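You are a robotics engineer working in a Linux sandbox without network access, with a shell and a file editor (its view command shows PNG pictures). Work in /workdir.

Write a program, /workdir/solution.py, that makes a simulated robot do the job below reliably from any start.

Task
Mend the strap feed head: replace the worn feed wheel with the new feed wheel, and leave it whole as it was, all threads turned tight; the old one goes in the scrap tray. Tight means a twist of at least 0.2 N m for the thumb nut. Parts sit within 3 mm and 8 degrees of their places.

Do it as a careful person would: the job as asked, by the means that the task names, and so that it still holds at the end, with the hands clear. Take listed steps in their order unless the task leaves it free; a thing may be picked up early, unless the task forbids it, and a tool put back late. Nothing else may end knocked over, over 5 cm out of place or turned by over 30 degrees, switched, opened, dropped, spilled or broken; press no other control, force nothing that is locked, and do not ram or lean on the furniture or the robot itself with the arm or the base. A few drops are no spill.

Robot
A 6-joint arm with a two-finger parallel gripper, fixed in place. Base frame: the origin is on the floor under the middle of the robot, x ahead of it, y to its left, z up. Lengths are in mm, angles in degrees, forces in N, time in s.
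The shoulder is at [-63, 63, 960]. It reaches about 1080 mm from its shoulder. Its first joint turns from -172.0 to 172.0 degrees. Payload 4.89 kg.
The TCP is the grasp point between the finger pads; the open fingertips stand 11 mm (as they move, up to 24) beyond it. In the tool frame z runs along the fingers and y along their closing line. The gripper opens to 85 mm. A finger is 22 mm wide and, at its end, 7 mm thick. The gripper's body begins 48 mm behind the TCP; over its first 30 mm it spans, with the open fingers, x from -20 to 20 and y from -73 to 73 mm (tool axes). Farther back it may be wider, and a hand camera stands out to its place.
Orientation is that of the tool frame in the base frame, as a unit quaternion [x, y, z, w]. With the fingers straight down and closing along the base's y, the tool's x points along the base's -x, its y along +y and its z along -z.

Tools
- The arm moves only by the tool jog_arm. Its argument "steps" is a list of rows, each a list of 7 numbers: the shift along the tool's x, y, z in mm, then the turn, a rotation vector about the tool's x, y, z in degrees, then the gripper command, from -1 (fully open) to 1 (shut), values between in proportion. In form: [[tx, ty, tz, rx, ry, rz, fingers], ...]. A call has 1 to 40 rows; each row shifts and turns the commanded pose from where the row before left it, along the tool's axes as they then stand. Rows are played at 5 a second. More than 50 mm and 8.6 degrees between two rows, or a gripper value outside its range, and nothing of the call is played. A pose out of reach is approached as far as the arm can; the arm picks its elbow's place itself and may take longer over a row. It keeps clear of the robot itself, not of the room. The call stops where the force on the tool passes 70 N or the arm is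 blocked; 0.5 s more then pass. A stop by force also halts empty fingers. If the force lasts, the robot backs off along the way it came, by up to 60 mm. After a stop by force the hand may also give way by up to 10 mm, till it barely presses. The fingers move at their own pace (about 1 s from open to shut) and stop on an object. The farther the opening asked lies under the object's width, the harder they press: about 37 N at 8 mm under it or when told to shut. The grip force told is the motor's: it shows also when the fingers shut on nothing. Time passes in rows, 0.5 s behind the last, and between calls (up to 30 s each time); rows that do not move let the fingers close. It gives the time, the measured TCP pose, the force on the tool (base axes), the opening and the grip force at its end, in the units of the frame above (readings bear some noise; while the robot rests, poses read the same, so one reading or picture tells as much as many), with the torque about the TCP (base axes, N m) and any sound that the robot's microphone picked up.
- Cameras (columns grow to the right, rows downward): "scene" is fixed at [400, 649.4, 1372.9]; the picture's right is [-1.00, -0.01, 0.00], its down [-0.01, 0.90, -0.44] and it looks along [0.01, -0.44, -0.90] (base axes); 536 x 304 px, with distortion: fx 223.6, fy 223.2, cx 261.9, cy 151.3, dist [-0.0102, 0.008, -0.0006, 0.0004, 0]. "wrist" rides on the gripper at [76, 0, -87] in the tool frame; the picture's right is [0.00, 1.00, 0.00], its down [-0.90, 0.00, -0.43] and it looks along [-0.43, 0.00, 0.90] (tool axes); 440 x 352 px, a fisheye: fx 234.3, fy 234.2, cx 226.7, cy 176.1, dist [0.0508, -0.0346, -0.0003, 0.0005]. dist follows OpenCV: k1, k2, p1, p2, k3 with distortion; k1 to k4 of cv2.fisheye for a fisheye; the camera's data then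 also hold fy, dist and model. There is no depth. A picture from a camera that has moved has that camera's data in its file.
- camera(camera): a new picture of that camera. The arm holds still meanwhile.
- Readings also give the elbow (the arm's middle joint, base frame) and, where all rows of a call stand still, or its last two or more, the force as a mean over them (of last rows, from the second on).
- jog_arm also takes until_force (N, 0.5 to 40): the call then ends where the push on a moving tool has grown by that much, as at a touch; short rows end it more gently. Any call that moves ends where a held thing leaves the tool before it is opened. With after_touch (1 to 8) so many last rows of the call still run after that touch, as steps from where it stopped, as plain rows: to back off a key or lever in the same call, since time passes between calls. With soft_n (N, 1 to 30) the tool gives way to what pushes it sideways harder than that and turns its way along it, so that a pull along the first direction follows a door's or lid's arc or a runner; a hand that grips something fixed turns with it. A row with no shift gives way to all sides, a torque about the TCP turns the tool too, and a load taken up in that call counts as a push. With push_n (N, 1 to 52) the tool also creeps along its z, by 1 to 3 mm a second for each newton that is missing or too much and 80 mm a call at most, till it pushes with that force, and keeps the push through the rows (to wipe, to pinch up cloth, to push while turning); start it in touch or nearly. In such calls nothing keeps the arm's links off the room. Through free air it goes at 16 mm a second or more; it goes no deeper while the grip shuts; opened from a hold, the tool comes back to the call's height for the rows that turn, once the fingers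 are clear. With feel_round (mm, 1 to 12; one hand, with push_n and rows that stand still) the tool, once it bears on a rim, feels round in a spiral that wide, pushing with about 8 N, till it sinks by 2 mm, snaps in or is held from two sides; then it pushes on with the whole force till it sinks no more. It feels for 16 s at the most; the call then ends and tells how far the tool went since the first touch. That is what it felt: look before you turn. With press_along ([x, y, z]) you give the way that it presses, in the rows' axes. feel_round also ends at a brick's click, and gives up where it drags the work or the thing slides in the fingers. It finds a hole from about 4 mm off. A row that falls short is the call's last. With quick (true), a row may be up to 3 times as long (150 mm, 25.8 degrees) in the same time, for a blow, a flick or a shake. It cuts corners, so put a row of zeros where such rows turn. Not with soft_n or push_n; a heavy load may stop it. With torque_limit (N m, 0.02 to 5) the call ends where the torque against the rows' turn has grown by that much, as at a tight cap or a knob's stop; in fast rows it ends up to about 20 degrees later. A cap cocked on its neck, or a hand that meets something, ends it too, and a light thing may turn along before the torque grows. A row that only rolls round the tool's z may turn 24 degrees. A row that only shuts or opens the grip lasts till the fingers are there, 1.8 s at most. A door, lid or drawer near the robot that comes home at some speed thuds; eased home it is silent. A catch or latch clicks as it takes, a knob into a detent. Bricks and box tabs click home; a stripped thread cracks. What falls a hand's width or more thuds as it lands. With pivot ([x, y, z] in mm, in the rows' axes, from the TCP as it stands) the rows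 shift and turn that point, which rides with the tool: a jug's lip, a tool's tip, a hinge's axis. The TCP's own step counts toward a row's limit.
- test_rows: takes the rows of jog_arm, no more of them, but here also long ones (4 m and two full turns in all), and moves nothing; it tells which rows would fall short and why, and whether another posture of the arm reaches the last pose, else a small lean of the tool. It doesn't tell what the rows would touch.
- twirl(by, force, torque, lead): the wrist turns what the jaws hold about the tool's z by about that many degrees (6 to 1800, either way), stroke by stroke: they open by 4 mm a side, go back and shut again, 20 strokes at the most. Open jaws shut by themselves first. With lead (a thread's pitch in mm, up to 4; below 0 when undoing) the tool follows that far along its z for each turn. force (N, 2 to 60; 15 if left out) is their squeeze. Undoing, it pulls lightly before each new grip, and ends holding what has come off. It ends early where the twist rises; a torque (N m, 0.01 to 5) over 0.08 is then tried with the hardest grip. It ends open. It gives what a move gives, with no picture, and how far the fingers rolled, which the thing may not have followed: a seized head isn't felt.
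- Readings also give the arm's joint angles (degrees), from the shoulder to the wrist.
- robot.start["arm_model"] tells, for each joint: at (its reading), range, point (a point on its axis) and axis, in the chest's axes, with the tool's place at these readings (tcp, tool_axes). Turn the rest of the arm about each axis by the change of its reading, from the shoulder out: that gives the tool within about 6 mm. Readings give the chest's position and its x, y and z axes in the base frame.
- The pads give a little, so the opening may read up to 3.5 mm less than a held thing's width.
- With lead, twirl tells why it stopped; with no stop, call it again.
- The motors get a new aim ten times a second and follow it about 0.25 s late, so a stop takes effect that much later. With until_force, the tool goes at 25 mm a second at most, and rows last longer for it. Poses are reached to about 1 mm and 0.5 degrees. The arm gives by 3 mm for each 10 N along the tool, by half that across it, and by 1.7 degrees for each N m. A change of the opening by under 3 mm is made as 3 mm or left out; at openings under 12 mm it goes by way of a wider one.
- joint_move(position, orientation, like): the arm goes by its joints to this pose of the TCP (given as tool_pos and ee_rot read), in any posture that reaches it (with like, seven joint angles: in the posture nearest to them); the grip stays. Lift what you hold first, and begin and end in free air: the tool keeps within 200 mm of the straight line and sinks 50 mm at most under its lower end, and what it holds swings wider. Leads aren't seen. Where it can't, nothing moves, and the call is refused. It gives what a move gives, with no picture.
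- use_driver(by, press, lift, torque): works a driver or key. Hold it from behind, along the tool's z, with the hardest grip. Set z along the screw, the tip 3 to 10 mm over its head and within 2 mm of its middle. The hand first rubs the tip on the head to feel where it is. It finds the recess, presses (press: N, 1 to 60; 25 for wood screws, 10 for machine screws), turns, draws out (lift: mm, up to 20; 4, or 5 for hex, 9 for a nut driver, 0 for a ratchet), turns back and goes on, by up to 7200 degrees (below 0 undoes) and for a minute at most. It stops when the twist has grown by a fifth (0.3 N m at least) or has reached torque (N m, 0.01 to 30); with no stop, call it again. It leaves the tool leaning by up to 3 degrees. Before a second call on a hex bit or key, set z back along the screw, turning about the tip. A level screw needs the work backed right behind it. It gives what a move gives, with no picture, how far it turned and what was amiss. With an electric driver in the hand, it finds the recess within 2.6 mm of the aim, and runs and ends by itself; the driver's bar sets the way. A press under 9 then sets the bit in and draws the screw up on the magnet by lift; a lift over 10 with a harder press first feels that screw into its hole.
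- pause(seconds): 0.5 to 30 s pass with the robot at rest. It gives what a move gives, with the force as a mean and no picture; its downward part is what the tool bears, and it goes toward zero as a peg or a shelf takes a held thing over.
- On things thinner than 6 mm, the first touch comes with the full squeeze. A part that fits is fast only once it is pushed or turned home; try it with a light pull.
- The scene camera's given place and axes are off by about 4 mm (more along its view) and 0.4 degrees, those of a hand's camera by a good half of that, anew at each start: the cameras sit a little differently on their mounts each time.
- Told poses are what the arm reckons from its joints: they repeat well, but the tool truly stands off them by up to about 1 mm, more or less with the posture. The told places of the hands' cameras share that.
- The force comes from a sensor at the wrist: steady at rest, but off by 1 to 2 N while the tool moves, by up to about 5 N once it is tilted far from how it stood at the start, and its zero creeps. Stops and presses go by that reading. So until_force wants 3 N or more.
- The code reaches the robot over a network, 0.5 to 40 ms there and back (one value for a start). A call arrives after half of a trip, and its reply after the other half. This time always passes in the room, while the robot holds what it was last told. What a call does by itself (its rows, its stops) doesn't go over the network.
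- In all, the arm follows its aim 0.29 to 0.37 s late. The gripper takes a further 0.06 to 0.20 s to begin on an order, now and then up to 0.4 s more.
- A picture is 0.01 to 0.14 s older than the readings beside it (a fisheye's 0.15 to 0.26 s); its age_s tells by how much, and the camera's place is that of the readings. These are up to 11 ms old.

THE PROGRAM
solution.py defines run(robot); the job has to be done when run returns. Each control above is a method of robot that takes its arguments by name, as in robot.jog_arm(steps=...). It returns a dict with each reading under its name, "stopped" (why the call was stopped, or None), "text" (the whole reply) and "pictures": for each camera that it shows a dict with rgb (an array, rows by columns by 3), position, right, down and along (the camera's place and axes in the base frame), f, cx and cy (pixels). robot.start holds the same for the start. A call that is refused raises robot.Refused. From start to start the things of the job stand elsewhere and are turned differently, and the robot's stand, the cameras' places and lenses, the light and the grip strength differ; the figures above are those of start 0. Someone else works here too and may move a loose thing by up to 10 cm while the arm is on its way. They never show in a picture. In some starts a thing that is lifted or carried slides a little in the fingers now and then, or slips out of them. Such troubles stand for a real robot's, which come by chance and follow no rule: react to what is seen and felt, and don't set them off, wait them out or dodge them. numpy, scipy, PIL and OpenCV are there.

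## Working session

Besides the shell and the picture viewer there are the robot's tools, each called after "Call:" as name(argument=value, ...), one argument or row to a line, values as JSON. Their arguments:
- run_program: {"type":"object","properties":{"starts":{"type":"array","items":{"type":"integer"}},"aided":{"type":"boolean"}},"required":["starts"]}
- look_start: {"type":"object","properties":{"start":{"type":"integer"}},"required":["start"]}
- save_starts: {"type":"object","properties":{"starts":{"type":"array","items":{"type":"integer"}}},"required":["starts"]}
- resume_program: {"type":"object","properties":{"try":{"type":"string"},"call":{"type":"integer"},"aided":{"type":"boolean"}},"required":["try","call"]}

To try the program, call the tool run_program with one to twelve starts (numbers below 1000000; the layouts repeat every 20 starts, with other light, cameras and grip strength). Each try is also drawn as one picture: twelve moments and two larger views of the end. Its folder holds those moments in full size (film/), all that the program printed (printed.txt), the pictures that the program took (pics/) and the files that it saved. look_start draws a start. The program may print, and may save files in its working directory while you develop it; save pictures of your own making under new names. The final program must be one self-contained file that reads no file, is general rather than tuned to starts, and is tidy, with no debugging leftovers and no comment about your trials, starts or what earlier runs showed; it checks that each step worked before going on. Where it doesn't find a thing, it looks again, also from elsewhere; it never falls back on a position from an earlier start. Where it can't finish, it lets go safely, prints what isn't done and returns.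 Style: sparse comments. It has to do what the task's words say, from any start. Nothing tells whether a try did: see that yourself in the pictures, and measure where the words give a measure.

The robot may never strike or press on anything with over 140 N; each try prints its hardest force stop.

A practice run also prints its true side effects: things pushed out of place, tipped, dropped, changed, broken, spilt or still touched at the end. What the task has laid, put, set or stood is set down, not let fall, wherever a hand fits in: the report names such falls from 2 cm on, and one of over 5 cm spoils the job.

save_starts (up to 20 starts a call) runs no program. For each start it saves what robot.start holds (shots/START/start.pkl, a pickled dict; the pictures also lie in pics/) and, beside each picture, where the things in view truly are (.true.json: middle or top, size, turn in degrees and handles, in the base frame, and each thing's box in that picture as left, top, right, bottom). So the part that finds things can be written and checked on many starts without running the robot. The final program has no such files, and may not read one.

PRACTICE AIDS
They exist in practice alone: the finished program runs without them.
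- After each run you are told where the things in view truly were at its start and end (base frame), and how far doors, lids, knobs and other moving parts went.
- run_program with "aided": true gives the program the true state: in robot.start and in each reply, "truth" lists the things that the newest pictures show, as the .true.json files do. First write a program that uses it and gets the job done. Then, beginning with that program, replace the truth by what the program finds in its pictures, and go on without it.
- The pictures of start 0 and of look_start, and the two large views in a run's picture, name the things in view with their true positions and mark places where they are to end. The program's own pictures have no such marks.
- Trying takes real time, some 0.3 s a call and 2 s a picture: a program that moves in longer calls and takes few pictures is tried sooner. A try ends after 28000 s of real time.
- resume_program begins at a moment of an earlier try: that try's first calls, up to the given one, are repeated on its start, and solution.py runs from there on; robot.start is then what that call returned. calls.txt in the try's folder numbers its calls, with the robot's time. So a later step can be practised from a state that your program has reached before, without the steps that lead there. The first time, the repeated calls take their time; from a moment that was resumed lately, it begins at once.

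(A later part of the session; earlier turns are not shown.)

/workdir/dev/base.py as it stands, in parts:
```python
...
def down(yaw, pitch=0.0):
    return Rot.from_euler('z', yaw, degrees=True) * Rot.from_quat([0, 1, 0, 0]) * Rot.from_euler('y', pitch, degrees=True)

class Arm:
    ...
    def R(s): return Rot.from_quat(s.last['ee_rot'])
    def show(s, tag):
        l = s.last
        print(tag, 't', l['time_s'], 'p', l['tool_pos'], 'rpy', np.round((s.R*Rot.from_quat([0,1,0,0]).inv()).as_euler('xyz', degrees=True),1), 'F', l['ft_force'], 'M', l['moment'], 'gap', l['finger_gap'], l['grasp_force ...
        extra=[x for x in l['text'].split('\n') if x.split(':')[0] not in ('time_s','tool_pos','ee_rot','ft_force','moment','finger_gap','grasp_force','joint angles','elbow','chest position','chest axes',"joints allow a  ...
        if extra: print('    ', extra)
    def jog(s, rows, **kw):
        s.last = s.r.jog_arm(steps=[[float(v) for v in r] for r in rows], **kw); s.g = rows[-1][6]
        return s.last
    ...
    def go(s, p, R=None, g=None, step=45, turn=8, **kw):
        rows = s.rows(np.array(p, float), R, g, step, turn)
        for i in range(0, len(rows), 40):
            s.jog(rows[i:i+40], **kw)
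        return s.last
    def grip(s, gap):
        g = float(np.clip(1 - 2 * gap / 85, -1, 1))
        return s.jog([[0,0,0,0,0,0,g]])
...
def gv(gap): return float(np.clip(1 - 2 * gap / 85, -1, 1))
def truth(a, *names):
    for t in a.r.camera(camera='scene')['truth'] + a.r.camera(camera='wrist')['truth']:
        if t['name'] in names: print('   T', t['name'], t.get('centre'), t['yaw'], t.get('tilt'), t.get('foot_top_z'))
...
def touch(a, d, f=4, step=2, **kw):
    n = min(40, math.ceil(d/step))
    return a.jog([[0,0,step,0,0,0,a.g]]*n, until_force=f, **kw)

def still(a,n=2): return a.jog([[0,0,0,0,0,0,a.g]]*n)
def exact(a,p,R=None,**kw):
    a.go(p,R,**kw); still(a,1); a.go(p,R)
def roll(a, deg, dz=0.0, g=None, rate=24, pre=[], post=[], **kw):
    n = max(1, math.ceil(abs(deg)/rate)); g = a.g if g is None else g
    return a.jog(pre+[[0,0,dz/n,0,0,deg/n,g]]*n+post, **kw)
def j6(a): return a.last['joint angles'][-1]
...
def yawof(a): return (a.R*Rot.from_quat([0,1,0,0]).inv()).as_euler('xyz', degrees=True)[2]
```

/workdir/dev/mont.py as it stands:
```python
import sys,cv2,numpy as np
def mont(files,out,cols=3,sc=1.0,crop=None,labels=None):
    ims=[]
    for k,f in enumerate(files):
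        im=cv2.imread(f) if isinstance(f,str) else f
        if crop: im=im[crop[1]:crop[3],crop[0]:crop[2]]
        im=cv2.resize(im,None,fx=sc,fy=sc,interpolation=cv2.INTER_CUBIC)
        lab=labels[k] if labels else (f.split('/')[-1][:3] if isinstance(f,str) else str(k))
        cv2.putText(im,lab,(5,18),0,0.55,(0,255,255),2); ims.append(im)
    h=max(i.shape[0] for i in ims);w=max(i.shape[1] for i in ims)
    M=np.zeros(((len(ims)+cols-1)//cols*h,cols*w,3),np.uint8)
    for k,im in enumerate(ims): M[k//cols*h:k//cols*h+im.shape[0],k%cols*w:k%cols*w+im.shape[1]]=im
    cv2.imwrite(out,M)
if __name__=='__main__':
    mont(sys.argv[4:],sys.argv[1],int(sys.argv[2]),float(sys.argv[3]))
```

```bash
cd /workdir; d=$(ls -d runs/*/ | tail -1); cat ${d}printed.txt | grep -v "mean force" | uniq | cut -c1-210; ls ${d}pics/*wrist.png | xargs -n1 basename | xargs; tail -1 ${d}calls.txt
```

```text
picked t 395.3 p [480.3, 281.0, 767.8] rpy [ 0.  -0.1 -0.3] F [-0.5, 0.4, 0.5] M [-0.01, -0.09, 0.01] gap 25.2 45.6 j 18.7 stop 
   T guard [613.0, 150.0, 814.0] -90.0 17 [786.0, 842.0]
   T thumb nut [481.0, 230.0, 748.0] -178.0 0 [740.0, 756.0]
   T thumb nut [624.0, 233.0, 832.0] 5.0 1 [823.0, 840.0]
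   T guard [613.0, 150.0, 814.0] -90.0 17 [786.0, 842.0]
   T thumb nut [481.0, 230.0, 748.0] -178.0 0 [740.0, 756.0]
   T thumb nut [624.0, 233.0, 832.0] 5.0 1 [823.0, 840.0]
nut touch t 404.5 p [629.0, 232.4, 850.0] rpy [  0.5   0.  169.9] F [0.5, 0.4, 0.0] M [-0.01, 0.02, 0.01] gap 25.2 45.0 j -160.1 stop stopped in row 5: the force on the tool changed by as much as was asked; the
   T guard [613.0, 150.0, 814.0] -90.0 17 [786.0, 842.0]
   T thumb nut [481.0, 230.0, 748.0] -178.0 0 [740.0, 756.0]
   T thumb nut [624.0, 233.0, 830.0] 5.0 1 [822.0, 838.0]
   T guard [613.0, 150.0, 814.0] -90.0 17 [786.0, 842.0]
   T thumb nut [481.0, 230.0, 748.0] -178.0 0 [740.0, 756.0]
   T thumb nut [624.0, 233.0, 830.0] 5.0 1 [822.0, 838.0]
press t 405.4 p [629.0, 232.4, 850.0] rpy [  0.5   0.  169.9] F [-0.3, 0.1, 2.6] M [0.0, 0.0, 0.01] gap 25.2 46.0 j -160.1 stop 
stroke 0 t 408.9 p [628.6, 232.1, 849.9] rpy [  -0.1   -0.2 -150.5] F [0.7, -0.5, 8.2] M [0.01, 0.05, 0.03] gap 25.2 45.5 j 160.0 stop 
   T guard [613.0, 150.0, 814.0] -90.0 17 [786.0, 842.0]
   T thumb nut [624.0, 229.0, 830.0] 45.0 0 [822.0, 838.0]
pull t 410.2 p [628.8, 232.2, 850.7] rpy [  -0.1   -0.3 -150.2] F [0.3, 0.1, -0.8] M [0.0, 0.03, 0.0] gap 25.2 46.0 j 159.8 stop 
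stroke 1 t 420.5 p [628.4, 232.2, 847.3] rpy [   0.1   -0.3 -150.8] F [-0.5, 0.5, 0.0] M [-0.07, -0.09, 0.01] gap 0.0 35.0 j 160.4 stop 
   T guard [613.0, 150.0, 814.0] -90.0 17 [786.0, 842.0]
stroke 2 t 430.5 p [628.6, 232.0, 846.0] rpy [   0.2   -0.1 -150.3] F [-0.5, 0.6, 0.0] M [-0.09, -0.01, 0.0] gap 0.0 36.8 j 159.9 stop 
   T guard [613.0, 150.0, 814.0] -90.0 17 [786.0, 842.0]
stroke 3 t 440.4 p [628.7, 232.4, 846.0] rpy [   0.1   -0.3 -150.5] F [-0.4, 0.7, 6.4] M [-0.01, 0.0, 0.03] gap 0.0 37.0 j 160.2 stop 
   T guard [613.0, 150.0, 814.0] -90.0 17 [786.0, 842.0]
stroke 4 t 450.9 p [628.6, 232.9, 845.9] rpy [  -0.2    0.1 -149.7] F [-0.4, 0.4, 5.4] M [-0.02, -0.08, 0.03] gap 0.0 36.6 j 159.4 stop 
     ['stops so far: 1, the hardest at 70 N']
   T guard [613.0, 150.0, 814.0] -90.0 17 [786.0, 842.0]
stroke 5 t 458.9 p [628.4, 231.9, 845.9] rpy [ -0.1  -0.  137.4] F [-0.2, 0.2, 0.7] M [-0.02, 0.03, 0.0] gap 0.0 37.3 j -127.8 stop stopped in row 3: the held thing left the tool; the commanded pose is now the 
     ['stops so far: 1, the hardest at 70 N']
   T guard [613.0, 150.0, 814.0] -90.0 17 [786.0, 842.0]
still t 460.2 p [628.7, 231.9, 845.9] rpy [ -0.1  -0.  138.1] F [-0.6, 0.1, 0.0] M [0.01, -0.09, 0.0] gap 0.0 36.8 j -128.5 stop 
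tight t 461.5 p [628.6, 231.9, 845.9] rpy [ -0.1  -0.  135.8] F [-0.7, 0.4, 0.1] M [-0.06, -0.11, 0.0] gap 0.0 37.1 j -126.4 stop 
tight t 462.7 p [628.6, 231.9, 845.9] rpy [ -0.1  -0.  134.1] F [0.0, 0.1, -0.1] M [0.01, 0.0, 0.01] gap 0.0 36.7 j -124.6 stop 
tight t 464.0 p [628.6, 231.9, 845.9] rpy [ -0.1  -0.  132.1] F [-0.2, 0.4, -0.4] M [-0.05, -0.01, 0.0] gap 0.0 36.8 j -122.6 stop 
tight t 465.3 p [628.5, 231.9, 845.9] rpy [ -0.1  -0.  129.9] F [-0.4, 0.3, -0.3] M [-0.06, -0.06, 0.0] gap 0.0 36.6 j -120.4 stop 
tight t 466.5 p [628.5, 231.9, 845.9] rpy [ -0.1  -0.1 127.9] F [-0.5, 0.2, -0.6] M [-0.02, -0.08, 0.0] gap 0.0 36.7 j -118.3 stop 
tight t 467.8 p [628.5, 232.0, 845.9] rpy [ -0.1  -0.1 126.1] F [-0.2, 0.2, -0.6] M [-0.04, -0.01, 0.0] gap 0.0 37.1 j -116.6 stop 
tight t 469.1 p [628.5, 232.0, 845.9] rpy [ -0.2   0.  124.1] F [-0.3, 0.4, -0.6] M [-0.05, -0.05, 0.02] gap 0.0 36.9 j -114.4 stop 
tight t 470.3 p [628.5, 232.0, 845.9] rpy [ -0.1  -0.1 122.1] F [0.0, 0.5, -0.4] M [-0.07, -0.02, 0.02] gap 0.0 36.7 j -112.5 stop 
   T guard [613.0, 150.0, 814.0] -90.0 17 [786.0, 842.0]
   T thumb nut [481.0, 230.0, 748.0] -178.0 0 [740.0, 756.0]
   T guard [613.0, 150.0, 814.0] -90.0 17 [786.0, 842.0]
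   T thumb nut [481.0, 230.0, 748.0] -178.0 0 [740.0, 756.0]
375_wrist.png 383_wrist.png 389_wrist.png 391_wrist.png 393_wrist.png 395_wrist.png 398_wrist.png 405_wrist.png 411_wrist.png 416_wrist.png 422_wrist.png 427_wrist.png 438_wrist.png
390 472.7 s jog_arm
```

```bash
cd /workdir; d=runs/010_start3/pics; python3 dev/mont.py dev/a.png 3 1.4 $d/{383,389,393}_wrist.png
```

```text
(no output)
```

View /workdir/dev/a.png

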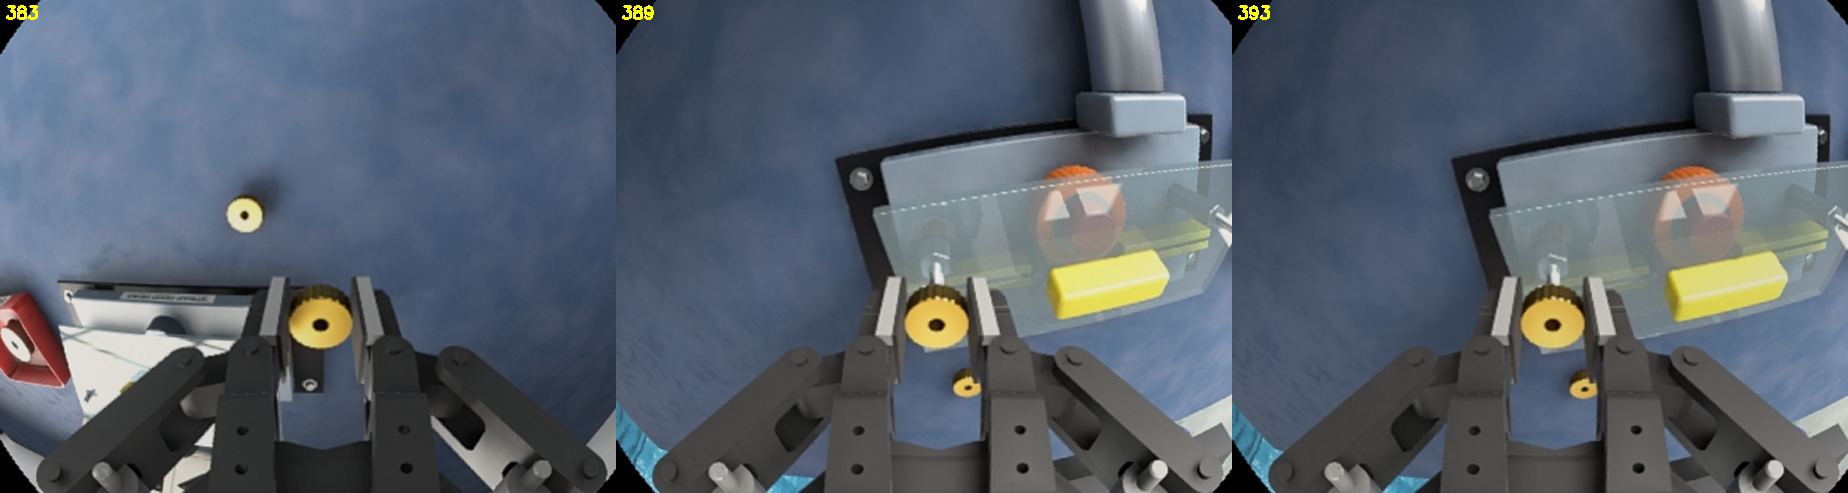

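```bash
cd /workdir; cat >> dev/base.py <<'EOF'
def near(a,name,p=None):
    p=a.p if p is None else p
    T=[t for t in a.r.camera(camera='wrist')['truth'] if t['name']==name and 'centre' in t]
    return min(T,key=lambda t:np.linalg.norm(np.array(t['centre'])-p)) if T else None
def tt(t): return None if t is None else (t['centre'],t['yaw'],t['tilt'],t['foot_top_z'])
EOF
cat > dev/e8.py <<'EOF'
def run(robot):
    a = Arm(robot); a.g=gv(36)
    a.go([480,281,880],down(0),g=gv(40)); exact(a,[480,281,768],down(0)); a.grip(0); a.show('picked'); print(tt(near(a,'thumb nut')))
    for k in range(4):
        a.jog([[0,0,-28,0,0,0,1]]); a.show('lift'); print(tt(near(a,'thumb nut')))
    S=np.array([629,232,0.])
    a.go([629,232,880],down(0)); roll(a,-160-j6(a)); R=down(yawof(a))
    exact(a,[629,232,852],R); t=near(a,'thumb nut'); off=R.inv().apply(np.array(t['centre'])-a.p); off[1]=0; print('off',off)
    exact(a,np.array([629,232,852])-R.apply([off[0],0,0]),R); print(tt(near(a,'thumb nut')))
    touch(a,20,4,1); a.show('nut touch'); print(tt(near(a,'thumb nut')),tt(near(a,'guard')))
    a.jog([[0,0,1.5,0,0,0,1]]); a.show('press')
    piv=[off[0],0,0]
    for k in range(10):
        roll(a,320,320/360,torque_limit=0.12,pivot=piv); a.show('stroke %d'%k)
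        print(tt(near(a,'thumb nut')),tt(near(a,'guard')))
        if a.last['stopped']: break
        if k<2:
            a.jog([[0,0,-3.5,0,0,0,1],[0,0,0,0,0,0,1],[0,0,0,0,0,0,1]]); a.show('pull')
            if a.last['ft_force'][2]>-2.5: return
            a.jog([[0,0,2,0,0,0,1]])
        a.grip(34); 
        if k==0: a.go([629,232,a.p[2]]); piv=[0,0,0]
        roll(a,-160-j6(a)); a.grip(0)
    still(a,3); a.show('still')
    for k in range(8):
        if abs(a.last['moment'][2])>0.45: break
        a.jog([[0,0,0,0,0,2,1],[0,0,0,0,0,0,1],[0,0,0,0,0,0,1]]); a.show('tight')
    truth(a,'thumb nut','guard')
    a.grip(38); a.go([629,232,880])
EOF
cat dev/base.py dev/e8.py > solution.py
```

```text
(no output)
```

Call:
resume_program(
  try="runs/009_start3",
  call=328,
  aided=true,
)

```text
start 3: the program crashed; ended at 411 s after 29 calls; force stops 0; side effects: feed nut1 is still touched; picture: runs/011_start3/film.png
truly, at the start (base frame, mm): feed wheel middle [458.0, 351.0, 750.0], turned 122.0 degrees; guard middle [615.0, 150.0, 816.0], turned -90.0 degrees; shaft cap middle [629.0, 150.0, 791.0], turned -90.0 degrees; thumb nut middle [629.0, 232.0, 817.0], turned -90.0 degrees; thumb nut middle [629.0, 68.0, 817.0], turned -90.0 degrees; worn feed wheel middle [629.0, 150.0, 773.0], turned -90.0 degrees; scrap tray top [636.0, -105.0, 744.0], turned -81.0 degrees; scrap tray middle [636.0, -105.0, 757.0], turned -81.0 degrees; leaflet middle [932.0, 111.0, 873.0], turned -101.0 degrees
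truly, at the end (base frame, mm): feed wheel middle [629.0, 150.0, 773.0], turned 150.0 degrees; guard middle [613.0, 150.0, 814.0], turned -90.0 degrees; shaft cap middle [629.0, 150.0, 791.0], turned -89.0 degrees; thumb nut middle [481.0, 230.0, 748.0], turned -178.0 degrees; thumb nut middle [629.0, 232.0, 823.0], turned 4.0 degrees; worn feed wheel middle [637.0, -104.0, 754.0], turned -81.0 degrees; scrap tray top [636.0, -105.0, 744.0], turned -81.0 degrees; leaflet middle [932.0, 111.0, 873.0], turned -101.0 degrees; scrap tray middle [636.0, -105.0, 757.0], turned -81.0 degrees
[479.9, 281.6, 767.8] rpy [-0.2  0.   0. ] F [-0.3, 0.9, 0.6] M [-0.05, -0.02, 0.0] gap 25.2 45.6 j 18.5 stop 
     ['mean force: [-0.18, 0.62, 0.57]']
([486.0, 282.0, 748.0], -165.0, 0, [740.0, 756.0])
lift t 396.1 p [479.5, 281.3, 795.9] rpy [-0.2  0.   0. ] F [0.0, -0.1, -1.1] M [-0.01, -0.02, 0.0] gap 25.2 45.1 j 18.5 stop 
([486.0, 281.0, 776.0], -165.0, 0, [768.0, 784.0])
lift t 396.9 p [479.6, 281.3, 823.5] rpy [-0.2  0.   0. ] F [0.2, 0.2, -1.1] M [-0.03, 0.04, -0.01] gap 25.2 45.9 j 18.5 stop 
([486.0, 281.0, 804.0], -165.0, 0, [796.0, 812.0])
lift t 397.8 p [479.7, 281.3, 852.1] rpy [-0.2  0.   0. ] F [-0.1, 0.2, -1.4] M [-0.01, -0.04, 0.02] gap 25.2 45.6 j 18.5 stop 
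([486.0, 281.0, 832.0], -165.0, 0, [824.0, 840.0])
lift t 398.7 p [479.5, 281.4, 879.6] rpy [-0.2  0.   0. ] F [0.4, 0.4, -1.0] M [-0.04, 0.05, -0.01] gap 25.2 45.4 j 18.5 stop 
([486.0, 281.0, 860.0], -165.0, 0, [852.0, 868.0])
off [-6.74509508  0.         19.7       ]
([630.0, 232.0, 833.0], 4.0, 0, [825.0, 841.0])
nut touch t 410.6 p [635.3, 230.7, 843.0] rpy [  0.1   0.  169.3] F [-0.2, 0.0, 0.0] M [0.01, 0.02, 0.0] gap 25.2 45.7 j -159.9 stop stopped in row 12: the force on the tool changed by as much as was asked; the commanded po
([629.0, 232.0, 823.0], 4.0, 0, [815.0, 831.0]) ([613.0, 150.0, 814.0], -90.0, 17, [786.0, 842.0])
press t 411.5 p [635.3, 230.7, 843.0] rpy [  0.1   0.  169.3] F [-0.3, 0.2, 2.7] M [-0.02, 0.04, -0.01] gap 25.2 45.4 j -159.9 stop 
Traceback (most recent call last):
  File "solution.py", line 112, in run
    roll(a,320,320/360,torque_limit=0.12,pivot=piv); a.show('stroke %d'%k)
    ~~~~^^^^^^^^^^^^^^^^^^^^^^^^^^^^^^^^^^^^^^^^^^^
  File "solution.py", line 66, in roll
    return a.jog(pre+[[0,0,dz/n,0,0,deg/n,g]]*n+post, **kw)
           ~~~~~^^^^^^^^^^^^^^^^^^^^^^^^^^^^^^^^^^^^^^^^^^^
  File "solution.py", line 22, in jog
    s.last = s.r.jog_arm(steps=[[float(v) for v in r] for r in rows], **kw); s.g = rows[-1][6]
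             ~~~~~~~~~~~^^^^^^^^^^^^^^^^^^^^^^^^^^^^^^^^^^^^^^^^^^^^^^^^^^^
Refused: row 1 steps farther than a row can; nothing moved
```

```bash
cd /workdir; d=$(ls -d runs/*/ | tail -1); cat ${d}printed.txt | grep -v "mean force" | uniq | cut -c1-230 | head -30; tail -1 ${d}calls.txt
```

```text
picked t 395.2 p [479.9, 281.6, 767.8] rpy [-0.2  0.   0. ] F [-0.3, 0.9, 0.6] M [-0.05, -0.02, 0.0] gap 25.2 45.6 j 18.5 stop 
([486.0, 282.0, 748.0], -165.0, 0, [740.0, 756.0])
lift t 396.1 p [479.5, 281.3, 795.9] rpy [-0.2  0.   0. ] F [0.0, -0.1, -1.1] M [-0.01, -0.02, 0.0] gap 25.2 45.1 j 18.5 stop 
([486.0, 281.0, 776.0], -165.0, 0, [768.0, 784.0])
lift t 396.9 p [479.6, 281.3, 823.5] rpy [-0.2  0.   0. ] F [0.2, 0.2, -1.1] M [-0.03, 0.04, -0.01] gap 25.2 45.9 j 18.5 stop 
([486.0, 281.0, 804.0], -165.0, 0, [796.0, 812.0])
lift t 397.8 p [479.7, 281.3, 852.1] rpy [-0.2  0.   0. ] F [-0.1, 0.2, -1.4] M [-0.01, -0.04, 0.02] gap 25.2 45.6 j 18.5 stop 
([486.0, 281.0, 832.0], -165.0, 0, [824.0, 840.0])
lift t 398.7 p [479.5, 281.4, 879.6] rpy [-0.2  0.   0. ] F [0.4, 0.4, -1.0] M [-0.04, 0.05, -0.01] gap 25.2 45.4 j 18.5 stop 
([486.0, 281.0, 860.0], -165.0, 0, [852.0, 868.0])
off [-6.74509508  0.         19.7       ]
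([630.0, 232.0, 833.0], 4.0, 0, [825.0, 841.0])
nut touch t 410.6 p [635.3, 230.7, 843.0] rpy [  0.1   0.  169.3] F [-0.2, 0.0, 0.0] M [0.01, 0.02, 0.0] gap 25.2 45.7 j -159.9 stop stopped in row 12: the force on the tool changed by as much as was asked; the commanded po
([629.0, 232.0, 823.0], 4.0, 0, [815.0, 831.0]) ([613.0, 150.0, 814.0], -90.0, 17, [786.0, 842.0])
press t 411.5 p [635.3, 230.7, 843.0] rpy [  0.1   0.  169.3] F [-0.3, 0.2, 2.7] M [-0.02, 0.04, -0.01] gap 25.2 45.4 j -159.9 stop 
Traceback (most recent call last):
  File "solution.py", line 112, in run
    roll(a,320,320/360,torque_limit=0.12,pivot=piv); a.show('stroke %d'%k)
    ~~~~^^^^^^^^^^^^^^^^^^^^^^^^^^^^^^^^^^^^^^^^^^^
  File "solution.py", line 66, in roll
    return a.jog(pre+[[0,0,dz/n,0,0,deg/n,g]]*n+post, **kw)
           ~~~~~^^^^^^^^^^^^^^^^^^^^^^^^^^^^^^^^^^^^^^^^^^^
  File "solution.py", line 22, in jog
    s.last = s.r.jog_arm(steps=[[float(v) for v in r] for r in rows], **kw); s.g = rows[-1][6]
             ~~~~~~~~~~~^^^^^^^^^^^^^^^^^^^^^^^^^^^^^^^^^^^^^^^^^^^^^^^^^^^
356 411.5 s jog_arm
```

```bash
cd /workdir; cat > dev/e9.py <<'EOF'
def run(robot):
    a = Arm(robot); a.g=1
    piv=[-6.5,0,0]
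    for k in range(10):
        if k==0:
            for i in range(4):
                roll(a,80,80/360,torque_limit=0.12,pivot=piv,rate=8); a.show('part'); print(tt(near(a,'thumb nut')))
                a.jog([[0,0,-3.5,0,0,0,1],[0,0,0,0,0,0,1],[0,0,0,0,0,0,1]]); a.show('pull');  a.jog([[0,0,3.5,0,0,0,1]])
        else: roll(a,320,320/360,torque_limit=0.12)
        a.show('stroke %d'%k)
        print(tt(near(a,'thumb nut')),tt(near(a,'guard')))
        if a.last['stopped']: break
        if k<2:
            a.jog([[0,0,-3.5,0,0,0,1],[0,0,0,0,0,0,1],[0,0,0,0,0,0,1]]); a.show('pull')
            if a.last['ft_force'][2]>-2.5: return
            a.jog([[0,0,2,0,0,0,1]])
        a.grip(34); 
        if k==0: a.go([629,232,a.p[2]])
        roll(a,-160-j6(a)); a.grip(0)
    still(a,3); a.show('still')
    for k in range(25):
        if abs(a.last['moment'][2])>0.6: break
        a.jog([[0,0,0,0,0,2,1],[0,0,0,0,0,0,1],[0,0,0,0,0,0,1]]); a.show('tight')
    truth(a,'thumb nut','guard')
    a.grip(38); a.go([629,232,880])
EOF
cat dev/base.py dev/e9.py > solution.py
```

```text
(no output)
```

Call:
resume_program(
  try="runs/011_start3",
  call=356,
  aided=true,
)

```text
start 3: the program ran to its end; ended at 533 s after 89 calls; force stops 0; side effects: none; picture: runs/012_start3/film.png
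truly, at the start (base frame, mm): feed wheel middle [458.0, 351.0, 750.0], turned 122.0 degrees; guard middle [615.0, 150.0, 816.0], turned -90.0 degrees; shaft cap middle [629.0, 150.0, 791.0], turned -90.0 degrees; thumb nut middle [629.0, 232.0, 817.0], turned -90.0 degrees; thumb nut middle [629.0, 68.0, 817.0], turned -90.0 degrees; worn feed wheel middle [629.0, 150.0, 773.0], turned -90.0 degrees; scrap tray top [636.0, -105.0, 744.0], turned -81.0 degrees; scrap tray middle [636.0, -105.0, 757.0], turned -81.0 degrees; leaflet middle [932.0, 111.0, 873.0], turned -101.0 degrees
truly, at the end (base frame, mm): feed wheel middle [629.0, 150.0, 773.0], turned 150.0 degrees; guard middle [616.0, 150.0, 816.0], turned -90.0 degrees; shaft cap middle [629.0, 150.0, 791.0], turned -89.0 degrees; thumb nut middle [481.0, 230.0, 748.0], turned -178.0 degrees; thumb nut middle [629.0, 232.0, 817.0], turned -28.0 degrees; worn feed wheel middle [637.0, -104.0, 754.0], turned -81.0 degrees; leaflet middle [932.0, 111.0, 873.0], turned -101.0 degrees; scrap tray middle [636.0, -105.0, 757.0], turned -81.0 degrees
  ['mean force: [-0.53, 1.09, 0.27]']
tight t 516.7 p [629.1, 232.0, 837.0] rpy [  -0.2    0.1 -112.4] F [-1.8, 0.2, 1.0] M [0.0, -0.07, 0.36] gap 26.0 45.7 j 121.9 stop 
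     ['mean force: [-0.63, 0.18, 0.01]']
tight t 518.0 p [629.2, 232.1, 837.0] rpy [  -0.2    0.1 -114.7] F [-0.5, 0.4, -0.2] M [-0.13, -0.27, 0.26] gap 26.0 46.6 j 124.1 stop 
     ['mean force: [-0.18, 0.29, -0.25]']
tight t 519.2 p [629.2, 232.1, 837.0] rpy [  -0.2   -0.  -116.8] F [-2.6, -0.3, 1.7] M [-0.11, -0.21, 0.22] gap 26.0 45.7 j 126.4 stop 
     ['mean force: [-0.34, 0.19, -0.11]']
tight t 520.5 p [629.2, 232.1, 837.0] rpy [  -0.1    0.1 -118.7] F [-1.2, 0.1, 0.7] M [-0.06, -0.11, 0.29] gap 26.0 45.5 j 128.3 stop 
     ['mean force: [-0.25, 0.22, -0.19]']
tight t 521.8 p [629.2, 232.2, 837.0] rpy [  -0.1    0.1 -120.7] F [1.1, 0.2, -0.4] M [0.03, 0.01, 0.22] gap 26.0 45.8 j 130.3 stop 
     ['mean force: [-0.08, 0.03, -0.3]']
tight t 523.0 p [629.2, 232.2, 836.9] rpy [  -0.1    0.1 -122.8] F [-1.0, -0.1, 0.8] M [0.03, 0.02, 0.19] gap 26.0 45.8 j 132.3 stop 
     ['mean force: [-0.26, 0.02, -0.01]']
tight t 524.3 p [629.3, 232.2, 836.9] rpy [  -0.1    0.1 -124.8] F [-0.1, 0.0, -0.1] M [-0.02, -0.14, 0.15] gap 25.5 45.8 j 134.3 stop 
     ['mean force: [-0.27, 0.13, -0.17]']
tight t 525.5 p [629.3, 232.2, 836.9] rpy [   0.1    0.1 -127. ] F [1.1, 0.4, -0.4] M [0.01, 0.02, 0.1] gap 25.5 45.9 j 136.6 stop 
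     ['mean force: [-0.12, 0.31, -0.3]']
tight t 526.8 p [629.3, 232.2, 836.9] rpy [   0.     0.1 -129.1] F [1.3, 0.4, -0.2] M [0.04, 0.04, 0.01] gap 25.5 45.9 j 138.6 stop 
     ['mean force: [-0.07, 0.2, -0.08]']
tight t 528.1 p [629.3, 232.3, 836.9] rpy [   0.     0.1 -131. ] F [-1.3, 0.5, 0.8] M [0.01, 0.03, 0.15] gap 25.2 45.6 j 140.5 stop 
     ['mean force: [-0.33, 0.24, -0.11]']
tight t 529.3 p [629.4, 232.3, 836.9] rpy [  -0.1    0.2 -132.7] F [-1.2, 0.3, 1.2] M [-0.05, -0.13, 0.26] gap 25.2 45.7 j 142.3 stop 
     ['mean force: [-0.06, 0.26, 0.09]']
tight t 530.6 p [629.2, 232.1, 836.9] rpy [   0.    -0.3 -134.6] F [-1.5, 0.3, 0.5] M [-0.05, -0.16, 0.3] gap 25.2 45.8 j 144.3 stop 
     ['mean force: [-0.68, 1.27, 0.05]']
   T guard [616.0, 150.0, 816.0] -90.0 0 [804.0, 829.0]
   T thumb nut [481.0, 230.0, 748.0] -178.0 0 [740.0, 756.0]
   T thumb nut [629.0, 232.0, 817.0] -28.0 0 [809.0, 825.0]
   T guard [616.0, 150.0, 816.0] -90.0 0 [804.0, 829.0]
   T thumb nut [481.0, 230.0, 748.0] -178.0 0 [740.0, 756.0]
   T thumb nut [629.0, 232.0, 817.0] -28.0 0 [809.0, 825.0]
```

```bash
cd /workdir; d=$(ls -d runs/*/ | tail -1); cat ${d}printed.txt | grep -v "mean force" | uniq | cut -c1-260; tail -1 ${d}calls.txt
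```

```text
part t 414.9 p [629.0, 225.5, 842.8] rpy [ 0.1 -0.1 89.4] F [-1.3, 0.4, 2.9] M [-0.02, 0.02, 0.04] gap 25.2 46.2 j -80.4 stop 
([629.0, 232.0, 823.0], -76.0, 0, [815.0, 831.0])
pull t 416.2 p [629.0, 225.6, 842.8] rpy [ 0.1 -0.1 89.4] F [0.4, 0.4, -5.8] M [-0.05, -0.01, -0.02] gap 25.2 46.4 j -80.4 stop 
part t 419.8 p [622.6, 230.8, 842.4] rpy [-0.  -0.1  9.2] F [-1.1, 0.1, 3.0] M [-0.01, 0.0, 0.04] gap 25.2 46.0 j 0.3 stop 
([629.0, 232.0, 823.0], -156.0, 0, [814.0, 831.0])
pull t 421.0 p [622.6, 230.8, 842.5] rpy [0.  0.  9.3] F [0.2, 0.1, -8.7] M [0.0, -0.05, -0.01] gap 25.2 45.6 j 0.3 stop 
part t 424.6 p [626.9, 237.9, 842.0] rpy [  0.1  -0.1 -71. ] F [0.5, 1.4, 2.3] M [0.0, -0.1, 0.04] gap 25.2 45.7 j 81.2 stop 
([629.0, 232.0, 822.0], 124.0, 0, [814.0, 830.0])
pull t 425.9 p [626.9, 237.9, 842.0] rpy [  0.1  -0.1 -71. ] F [2.7, 1.3, -6.7] M [0.01, -0.08, 0.0] gap 25.2 46.0 j 81.2 stop 
part t 429.4 p [634.6, 235.0, 842.0] rpy [  -0.    -0.1 -150.7] F [-0.4, 1.1, 0.0] M [-0.11, -0.09, 0.02] gap 25.2 46.3 j 160.5 stop 
([629.0, 232.0, 822.0], 44.0, 0, [814.0, 830.0])
pull t 430.7 p [634.5, 235.0, 842.0] rpy [  -0.    -0.1 -150.7] F [-0.3, 0.6, -9.0] M [-0.08, -0.16, -0.02] gap 25.2 45.1 j 160.4 stop 
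stroke 0 t 431.5 p [634.6, 235.0, 842.0] rpy [  -0.    -0.1 -150.7] F [-1.6, 0.6, -1.3] M [-0.11, -0.1, -0.02] gap 25.2 45.3 j 160.4 stop 
([629.0, 232.0, 822.0], 44.0, 0, [814.0, 830.0]) ([613.0, 150.0, 814.0], -90.0, 16, [787.0, 841.0])
pull t 432.9 p [634.5, 235.0, 842.0] rpy [  -0.    -0.1 -150.7] F [-0.8, 0.6, -8.9] M [-0.08, -0.19, -0.02] gap 25.2 46.1 j 160.4 stop 
stroke 1 t 444.0 p [628.9, 231.8, 842.4] rpy [   0.1   -0.1 -150.7] F [0.1, -0.1, 2.6] M [0.06, 0.05, 0.05] gap 26.0 46.2 j 160.4 stop 
([629.0, 232.0, 821.0], 84.0, 0, [813.0, 829.0]) ([613.0, 150.0, 815.0], -90.0, 15, [789.0, 840.0])
pull t 445.4 p [628.9, 231.8, 842.4] rpy [   0.1   -0.1 -150.6] F [0.7, 0.0, -8.9] M [0.02, 0.0, -0.01] gap 26.0 45.9 j 160.2 stop 
stroke 2 t 458.1 p [629.0, 231.8, 842.5] rpy [   0.     0.  -150.5] F [-0.2, 0.3, 2.8] M [-0.03, -0.06, 0.03] gap 26.0 45.4 j 160.1 stop 
([629.0, 232.0, 820.0], 124.0, 0, [812.0, 828.0]) ([613.0, 150.0, 815.0], -90.0, 12, [792.0, 838.0])
stroke 3 t 469.0 p [628.7, 231.6, 840.9] rpy [   0.     0.1 -150.5] F [-0.8, 0.1, 2.5] M [-0.01, -0.03, 0.04] gap 25.2 46.2 j 160.0 stop 
([629.0, 232.0, 819.0], 164.0, 0, [811.0, 827.0]) ([614.0, 150.0, 815.0], -90.0, 9, [795.0, 836.0])
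stroke 4 t 479.1 p [629.1, 231.8, 839.5] rpy [  -0.1   -0.1 -150.5] F [-0.4, -0.5, 2.8] M [0.05, -0.07, 0.04] gap 25.5 45.5 j 160.0 stop 
([629.0, 232.0, 819.0], -157.0, 0, [811.0, 827.0]) ([614.0, 150.0, 816.0], -90.0, 6, [798.0, 834.0])
stroke 5 t 488.6 p [628.8, 231.8, 837.8] rpy [  -0.1    0.1 -150.3] F [-0.5, 0.1, 0.0] M [-0.03, -0.02, 0.03] gap 26.0 46.0 j 159.9 stop 
([629.0, 232.0, 818.0], -117.0, 0, [810.0, 826.0]) ([615.0, 150.0, 816.0], -90.0, 2, [801.0, 831.0])
stroke 6 t 497.7 p [628.9, 231.7, 837.1] rpy [ -0.   -0.2 -86.2] F [-0.9, 0.4, 0.9] M [-0.01, -0.11, -0.22] gap 25.2 45.0 j 95.8 stop stopped in row 13: the torque grew by the amount asked; the commanded pose is now the meas
([629.0, 232.0, 817.0], -11.0, 0, [809.0, 825.0]) ([616.0, 150.0, 816.0], -90.0, 0, [804.0, 829.0])
still t 499.0 p [628.9, 231.8, 837.1] rpy [  0.1  -0.1 -85.2] F [0.2, 1.0, -0.3] M [-0.09, 0.03, -0.09] gap 25.2 45.5 j 94.8 stop 
tight t 500.3 p [628.9, 231.8, 837.1] rpy [  0.1  -0.1 -86.9] F [1.6, 0.7, -0.5] M [-0.11, -0.02, 0.18] gap 25.2 46.2 j 96.5 stop 
tight t 501.5 p [628.9, 231.8, 837.0] rpy [ -0.   -0.2 -88.5] F [0.0, 0.1, -0.3] M [0.06, -0.15, 0.15] gap 25.2 46.3 j 98.2 stop 
tight t 502.8 p [628.9, 231.8, 837.0] rpy [  0.   -0.2 -90.6] F [0.7, 0.6, 0.0] M [0.07, 0.02, 0.23] gap 25.2 45.5 j 100.3 stop 
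tight t 504.1 p [628.9, 231.9, 837.0] rpy [  0.   -0.2 -92.8] F [-0.6, 0.3, 0.3] M [-0.02, 0.06, 0.25] gap 25.2 46.0 j 102.4 stop 
tight t 505.3 p [628.9, 231.9, 837.0] rpy [  0.   -0.2 -94.6] F [-1.1, 0.1, 0.2] M [-0.03, -0.2, 0.33] gap 25.2 46.1 j 104.2 stop 
tight t 506.6 p [628.9, 232.0, 837.0] rpy [  0.   -0.2 -96.6] F [1.9, 0.4, -0.3] M [0.11, 0.03, 0.23] gap 25.2 45.8 j 106.3 stop 
tight t 507.8 p [628.9, 232.0, 837.0] rpy [ -0.1  -0.1 -98.6] F [0.2, 0.7, -0.3] M [-0.11, 0.06, 0.34] gap 25.2 45.8 j 108.2 stop 
tight t 509.1 p [628.9, 232.1, 837.0] rpy [  -0.1   -0.1 -100.7] F [-1.1, 0.3, 0.4] M [-0.16, -0.29, 0.38] gap 25.2 46.0 j 110.3 stop 
tight t 510.4 p [628.9, 232.2, 837.0] rpy [  -0.1    0.1 -102.6] F [1.8, 0.6, -0.3] M [0.07, 0.08, 0.39] gap 25.5 45.9 j 112.2 stop 
tight t 511.6 p [629.0, 232.2, 837.0] rpy [  -0.2   -0.  -104.6] F [1.1, -0.2, -0.2] M [0.1, -0.17, 0.37] gap 25.5 46.0 j 114.2 stop 
tight t 512.9 p [629.2, 232.3, 837.1] rpy [  -0.2   -0.  -106.4] F [-0.9, 0.0, -0.1] M [-0.15, -0.29, 0.36] gap 25.5 46.3 j 116.1 stop 
tight t 514.2 p [629.2, 232.3, 837.0] rpy [  -0.2   -0.  -108.6] F [-1.4, 0.1, 1.0] M [-0.04, 0.0, 0.37] gap 25.5 45.6 j 118.1 stop 
tight t 515.4 p [629.1, 231.9, 837.0] rpy [  -0.2    0.1 -110.7] F [-2.5, -0.3, 1.6] M [-0.09, -0.21, 0.38] gap 25.5 45.9 j 120.2 stop 
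tight t 516.7 p [629.1, 232.0, 837.0] rpy [  -0.2    0.1 -112.4] F [-1.8, 0.2, 1.0] M [0.0, -0.07, 0.36] gap 26.0 45.7 j 121.9 stop 
tight t 518.0 p [629.2, 232.1, 837.0] rpy [  -0.2    0.1 -114.7] F [-0.5, 0.4, -0.2] M [-0.13, -0.27, 0.26] gap 26.0 46.6 j 124.1 stop 
tight t 519.2 p [629.2, 232.1, 837.0] rpy [  -0.2   -0.  -116.8] F [-2.6, -0.3, 1.7] M [-0.11, -0.21, 0.22] gap 26.0 45.7 j 126.4 stop 
tight t 520.5 p [629.2, 232.1, 837.0] rpy [  -0.1    0.1 -118.7] F [-1.2, 0.1, 0.7] M [-0.06, -0.11, 0.29] gap 26.0 45.5 j 128.3 stop 
tight t 521.8 p [629.2, 232.2, 837.0] rpy [  -0.1    0.1 -120.7] F [1.1, 0.2, -0.4] M [0.03, 0.01, 0.22] gap 26.0 45.8 j 130.3 stop 
tight t 523.0 p [629.2, 232.2, 836.9] rpy [  -0.1    0.1 -122.8] F [-1.0, -0.1, 0.8] M [0.03, 0.02, 0.19] gap 26.0 45.8 j 132.3 stop 
tight t 524.3 p [629.3, 232.2, 836.9] rpy [  -0.1    0.1 -124.8] F [-0.1, 0.0, -0.1] M [-0.02, -0.14, 0.15] gap 25.5 45.8 j 134.3 stop 
tight t 525.5 p [629.3, 232.2, 836.9] rpy [   0.1    0.1 -127. ] F [1.1, 0.4, -0.4] M [0.01, 0.02, 0.1] gap 25.5 45.9 j 136.6 stop 
tight t 526.8 p [629.3, 232.2, 836.9] rpy [   0.     0.1 -129.1] F [1.3, 0.4, -0.2] M [0.04, 0.04, 0.01] gap 25.5 45.9 j 138.6 stop 
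tight t 528.1 p [629.3, 232.3, 836.9] rpy [   0.     0.1 -131. ] F [-1.3, 0.5, 0.8] M [0.01, 0.03, 0.15] gap 25.2 45.6 j 140.5 stop 
tight t 529.3 p [629.4, 232.3, 836.9] rpy [  -0.1    0.2 -132.7] F [-1.2, 0.3, 1.2] M [-0.05, -0.13, 0.26] gap 25.2 45.7 j 142.3 stop 
tight t 530.6 p [629.2, 232.1, 836.9] rpy [   0.    -0.3 -134.6] F [-1.5, 0.3, 0.5] M [-0.05, -0.16, 0.3] gap 25.2 45.8 j 144.3 stop 
   T guard [616.0, 150.0, 816.0] -90.0 0 [804.0, 829.0]
   T thumb nut [481.0, 230.0, 748.0] -178.0 0 [740.0, 756.0]
   T thumb nut [629.0, 232.0, 817.0] -28.0 0 [809.0, 825.0]
   T guard [616.0, 150.0, 816.0] -90.0 0 [804.0, 829.0]
   T thumb nut [481.0, 230.0, 748.0] -178.0 0 [740.0, 756.0]
   T thumb nut [629.0, 232.0, 817.0] -28.0 0 [809.0, 825.0]
445 532.8 s jog_arm
```

```bash
cd /workdir; cat > dev/cam.py <<'EOF'
import json,pickle,glob,os,numpy as np,cv2
from scipy.spatial.transform import Rotation as Rot
np.set_printoptions(suppress=True,linewidth=200,precision=2)
def load(f):
    d=json.load(open(f.replace('.png','.json'))); d['rgb']=cv2.imread(f)[...,::-1].copy(); return d
def proj(c,P):
    M=np.array([c['right'],c['down'],c['along']]); q=(np.asarray(P,float)-np.array(c['position']))@M.T
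    k=c['dist']
    if c['model']=='fisheye':
        r=np.hypot(q[...,0],q[...,1])+1e-9; t=np.arctan2(r,q[...,2]); t2=t*t
        s=t*(1+t2*(k[0]+t2*(k[1]+t2*(k[2]+t2*k[3]))))/r; x,y=q[...,0]*s,q[...,1]*s
    else:
        x,y=q[...,0]/q[...,2],q[...,1]/q[...,2]; r2=x*x+y*y; s=1+r2*(k[0]+r2*(k[1]+r2*k[4]))
        x,y=x*s+2*k[2]*x*y+k[3]*(r2+2*x*x),y*s+k[2]*(r2+2*y*y)+2*k[3]*x*y
    return np.stack([c['f']*x+c['cx'],c['fy']*y+c['cy']],-1)
def ortho(c,ctr,z,half,res,grid=10):
    xs=np.arange(-half[0],half[0],res);ys=np.arange(-half[1],half[1],res)
    X,Y=np.meshgrid(xs,-ys); uv=proj(c,np.stack([X+ctr[0],Y+ctr[1],X*0+z],-1)).astype(np.float32)
    im=cv2.remap(c['rgb'][...,::-1],uv[...,0],uv[...,1],cv2.INTER_CUBIC).copy()
    if grid:
        ov=im.copy()
        for g in range(-500,501,grid):
            col=(0,255,0) if g%(5*grid)==0 else (255,255,255)
            cv2.line(ov,(int(round((g+half[0])/res)),0),(int(round((g+half[0])/res)),9999),col,1);cv2.line(ov,(0,int(round((g+half[1])/res))),(9999,int(round((g+half[1])/res))),col,1)
        im=cv2.addWeighted(im,.75,ov,.25,0)
    return im
EOF
python3 - <<'EOF'
import sys; sys.path.insert(0,'dev')
from cam import *; from mont import mont
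for i in range(20):
    d=pickle.load(open(f'shots/{i}/start.pkl','rb')); c=d['pictures']['wrist']; R=Rot.from_quat(d['ee_rot'])
    print(i,R.inv().apply(c['position']-d['tool_pos']),R.inv().apply(c['along']),R.inv().apply(c['right']),c['f'],c['cx'],c['cy'],c['dist'].tolist(),c['model'],d['pictures']['scene']['model'],d['pictures']['scene']['f'])
a=ortho(load('runs/007_start3/pics/177_wrist.png'),(629,150),744,(170,150),0.4)
b=ortho(load('runs/007_start3/pics/177_wrist.png'),(629,150),760,(170,150),0.4)
c=ortho(load('runs/003_start3/pics/006_wrist.png'),(629,150),829,(170,150),0.4)
d=ortho(load('runs/007_start3/pics/175_wrist.png'),(451,90),745,(170,150),0.4)
mont([a,b,c,d],'dev/a.png',2,1)
ims=[pickle.load(open(f'shots/{i}/start.pkl','rb'))['pictures']['wrist']['rgb'][...,::-1].copy() for i in range(20)]
mont(ims,'dev/b.png',5,0.85)
EOF
```

```text
0 [ 75.   -0.6 -86.2] [-0.43 -0.    0.9 ] [-0.  1.  0.] 234.3 226.7 176.1 [0.0508, -0.0346, -0.0003, 0.0005] fisheye radial 223.6
1 [ 75.4   1.  -85.8] [-0.43 -0.    0.9 ] [-0.  1. -0.] 234.3 226.7 176.1 [0.0508, -0.0346, -0.0003, 0.0005] fisheye radial 228.7
2 [ 76.7   0.6 -86. ] [-0.43 -0.    0.9 ] [0. 1. 0.] 234.3 226.7 176.1 [0.0508, -0.0346, -0.0003, 0.0005] fisheye radial 174.7
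3 [ 75.6  -1.1 -86. ] [-0.43  0.    0.9 ] [ 0.  1. -0.] 234.3 226.7 176.1 [0.0508, -0.0346, -0.0003, 0.0005] fisheye radial 193.2
4 [ 76.3   -0.05 -86.4 ] [-0.43 -0.    0.9 ] [-0.  1.  0.] 234.3 226.7 176.1 [0.0508, -0.0346, -0.0003, 0.0005] fisheye radial 206.3
5 [ 75.07   0.57 -86.45] [-0.43 -0.    0.9 ] [-0.  1.  0.] 234.3 226.7 176.1 [0.0508, -0.0346, -0.0003, 0.0005] fisheye radial 262.3
6 [ 76.2   0.1 -86.2] [-0.43 -0.    0.9 ] [-0.  1. -0.] 234.3 226.7 176.1 [0.0508, -0.0346, -0.0003, 0.0005] fisheye radial 243.0
7 [ 76.4    0.48 -86.  ] [-0.43  0.    0.9 ] [ 0.  1. -0.] 234.3 226.7 176.1 [0.0508, -0.0346, -0.0003, 0.0005] fisheye radial 166.1
8 [ 75.2  -0.9 -86.1] [-0.43 -0.    0.9 ] [-0.  1.  0.] 234.3 226.7 176.1 [0.0508, -0.0346, -0.0003, 0.0005] fisheye radial 252.4
9 [ 75.2  -0.5 -86.2] [-0.43 -0.    0.9 ] [-0.  1.  0.] 234.3 226.7 176.1 [0.0508, -0.0346, -0.0003, 0.0005] fisheye radial 172.8
10 [ 75.2  -1.3 -86.2] [-0.43 -0.    0.9 ] [0. 1. 0.] 234.3 226.7 176.1 [0.0508, -0.0346, -0.0003, 0.0005] fisheye radial 201.1
11 [ 74.6   0.5 -86.2] [-0.43 -0.    0.9 ] [-0.  1.  0.] 234.3 226.7 176.1 [0.0508, -0.0346, -0.0003, 0.0005] fisheye radial 227.2
12 [ 76.6   -1.17 -85.9 ] [-0.43  0.    0.9 ] [0. 1. 0.] 234.3 226.7 176.1 [0.0508, -0.0346, -0.0003, 0.0005] fisheye radial 186.5
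13 [ 76.4  -0.4 -86.1] [-0.43  0.    0.9 ] [ 0.  1. -0.] 234.3 226.7 176.1 [0.0508, -0.0346, -0.0003, 0.0005] fisheye radial 225.6
14 [ 76.5  -0.3 -85.8] [-0.43 -0.    0.9 ] [-0.  1. -0.] 234.3 226.7 176.1 [0.0508, -0.0346, -0.0003, 0.0005] fisheye radial 189.8
15 [ 75.8    0.53 -86.5 ] [-0.43 -0.    0.9 ] [-0.  1.  0.] 234.3 226.7 176.1 [0.0508, -0.0346, -0.0003, 0.0005] fisheye radial 208.6
16 [ 74.8  -0.1 -86. ] [-0.43  0.    0.9 ] [-0.  1. -0.] 234.3 226.7 176.1 [0.0508, -0.0346, -0.0003, 0.0005] fisheye radial 169.6
17 [ 76.4   0.6 -86.2] [-0.43  0.    0.9 ] [ 0.  1. -0.] 234.3 226.7 176.1 [0.0508, -0.0346, -0.0003, 0.0005] fisheye radial 191.0
18 [ 76.8  -0.7 -86. ] [-0.43  0.    0.9 ] [ 0.  1. -0.] 234.3 226.7 176.1 [0.0508, -0.0346, -0.0003, 0.0005] fisheye radial 227.8
19 [ 76.1   0.8 -86.2] [-0.43  0.    0.9 ] [0. 1. 0.] 234.3 226.7 176.1 [0.0508, -0.0346, -0.0003, 0.0005] fisheye radial 212.1
```

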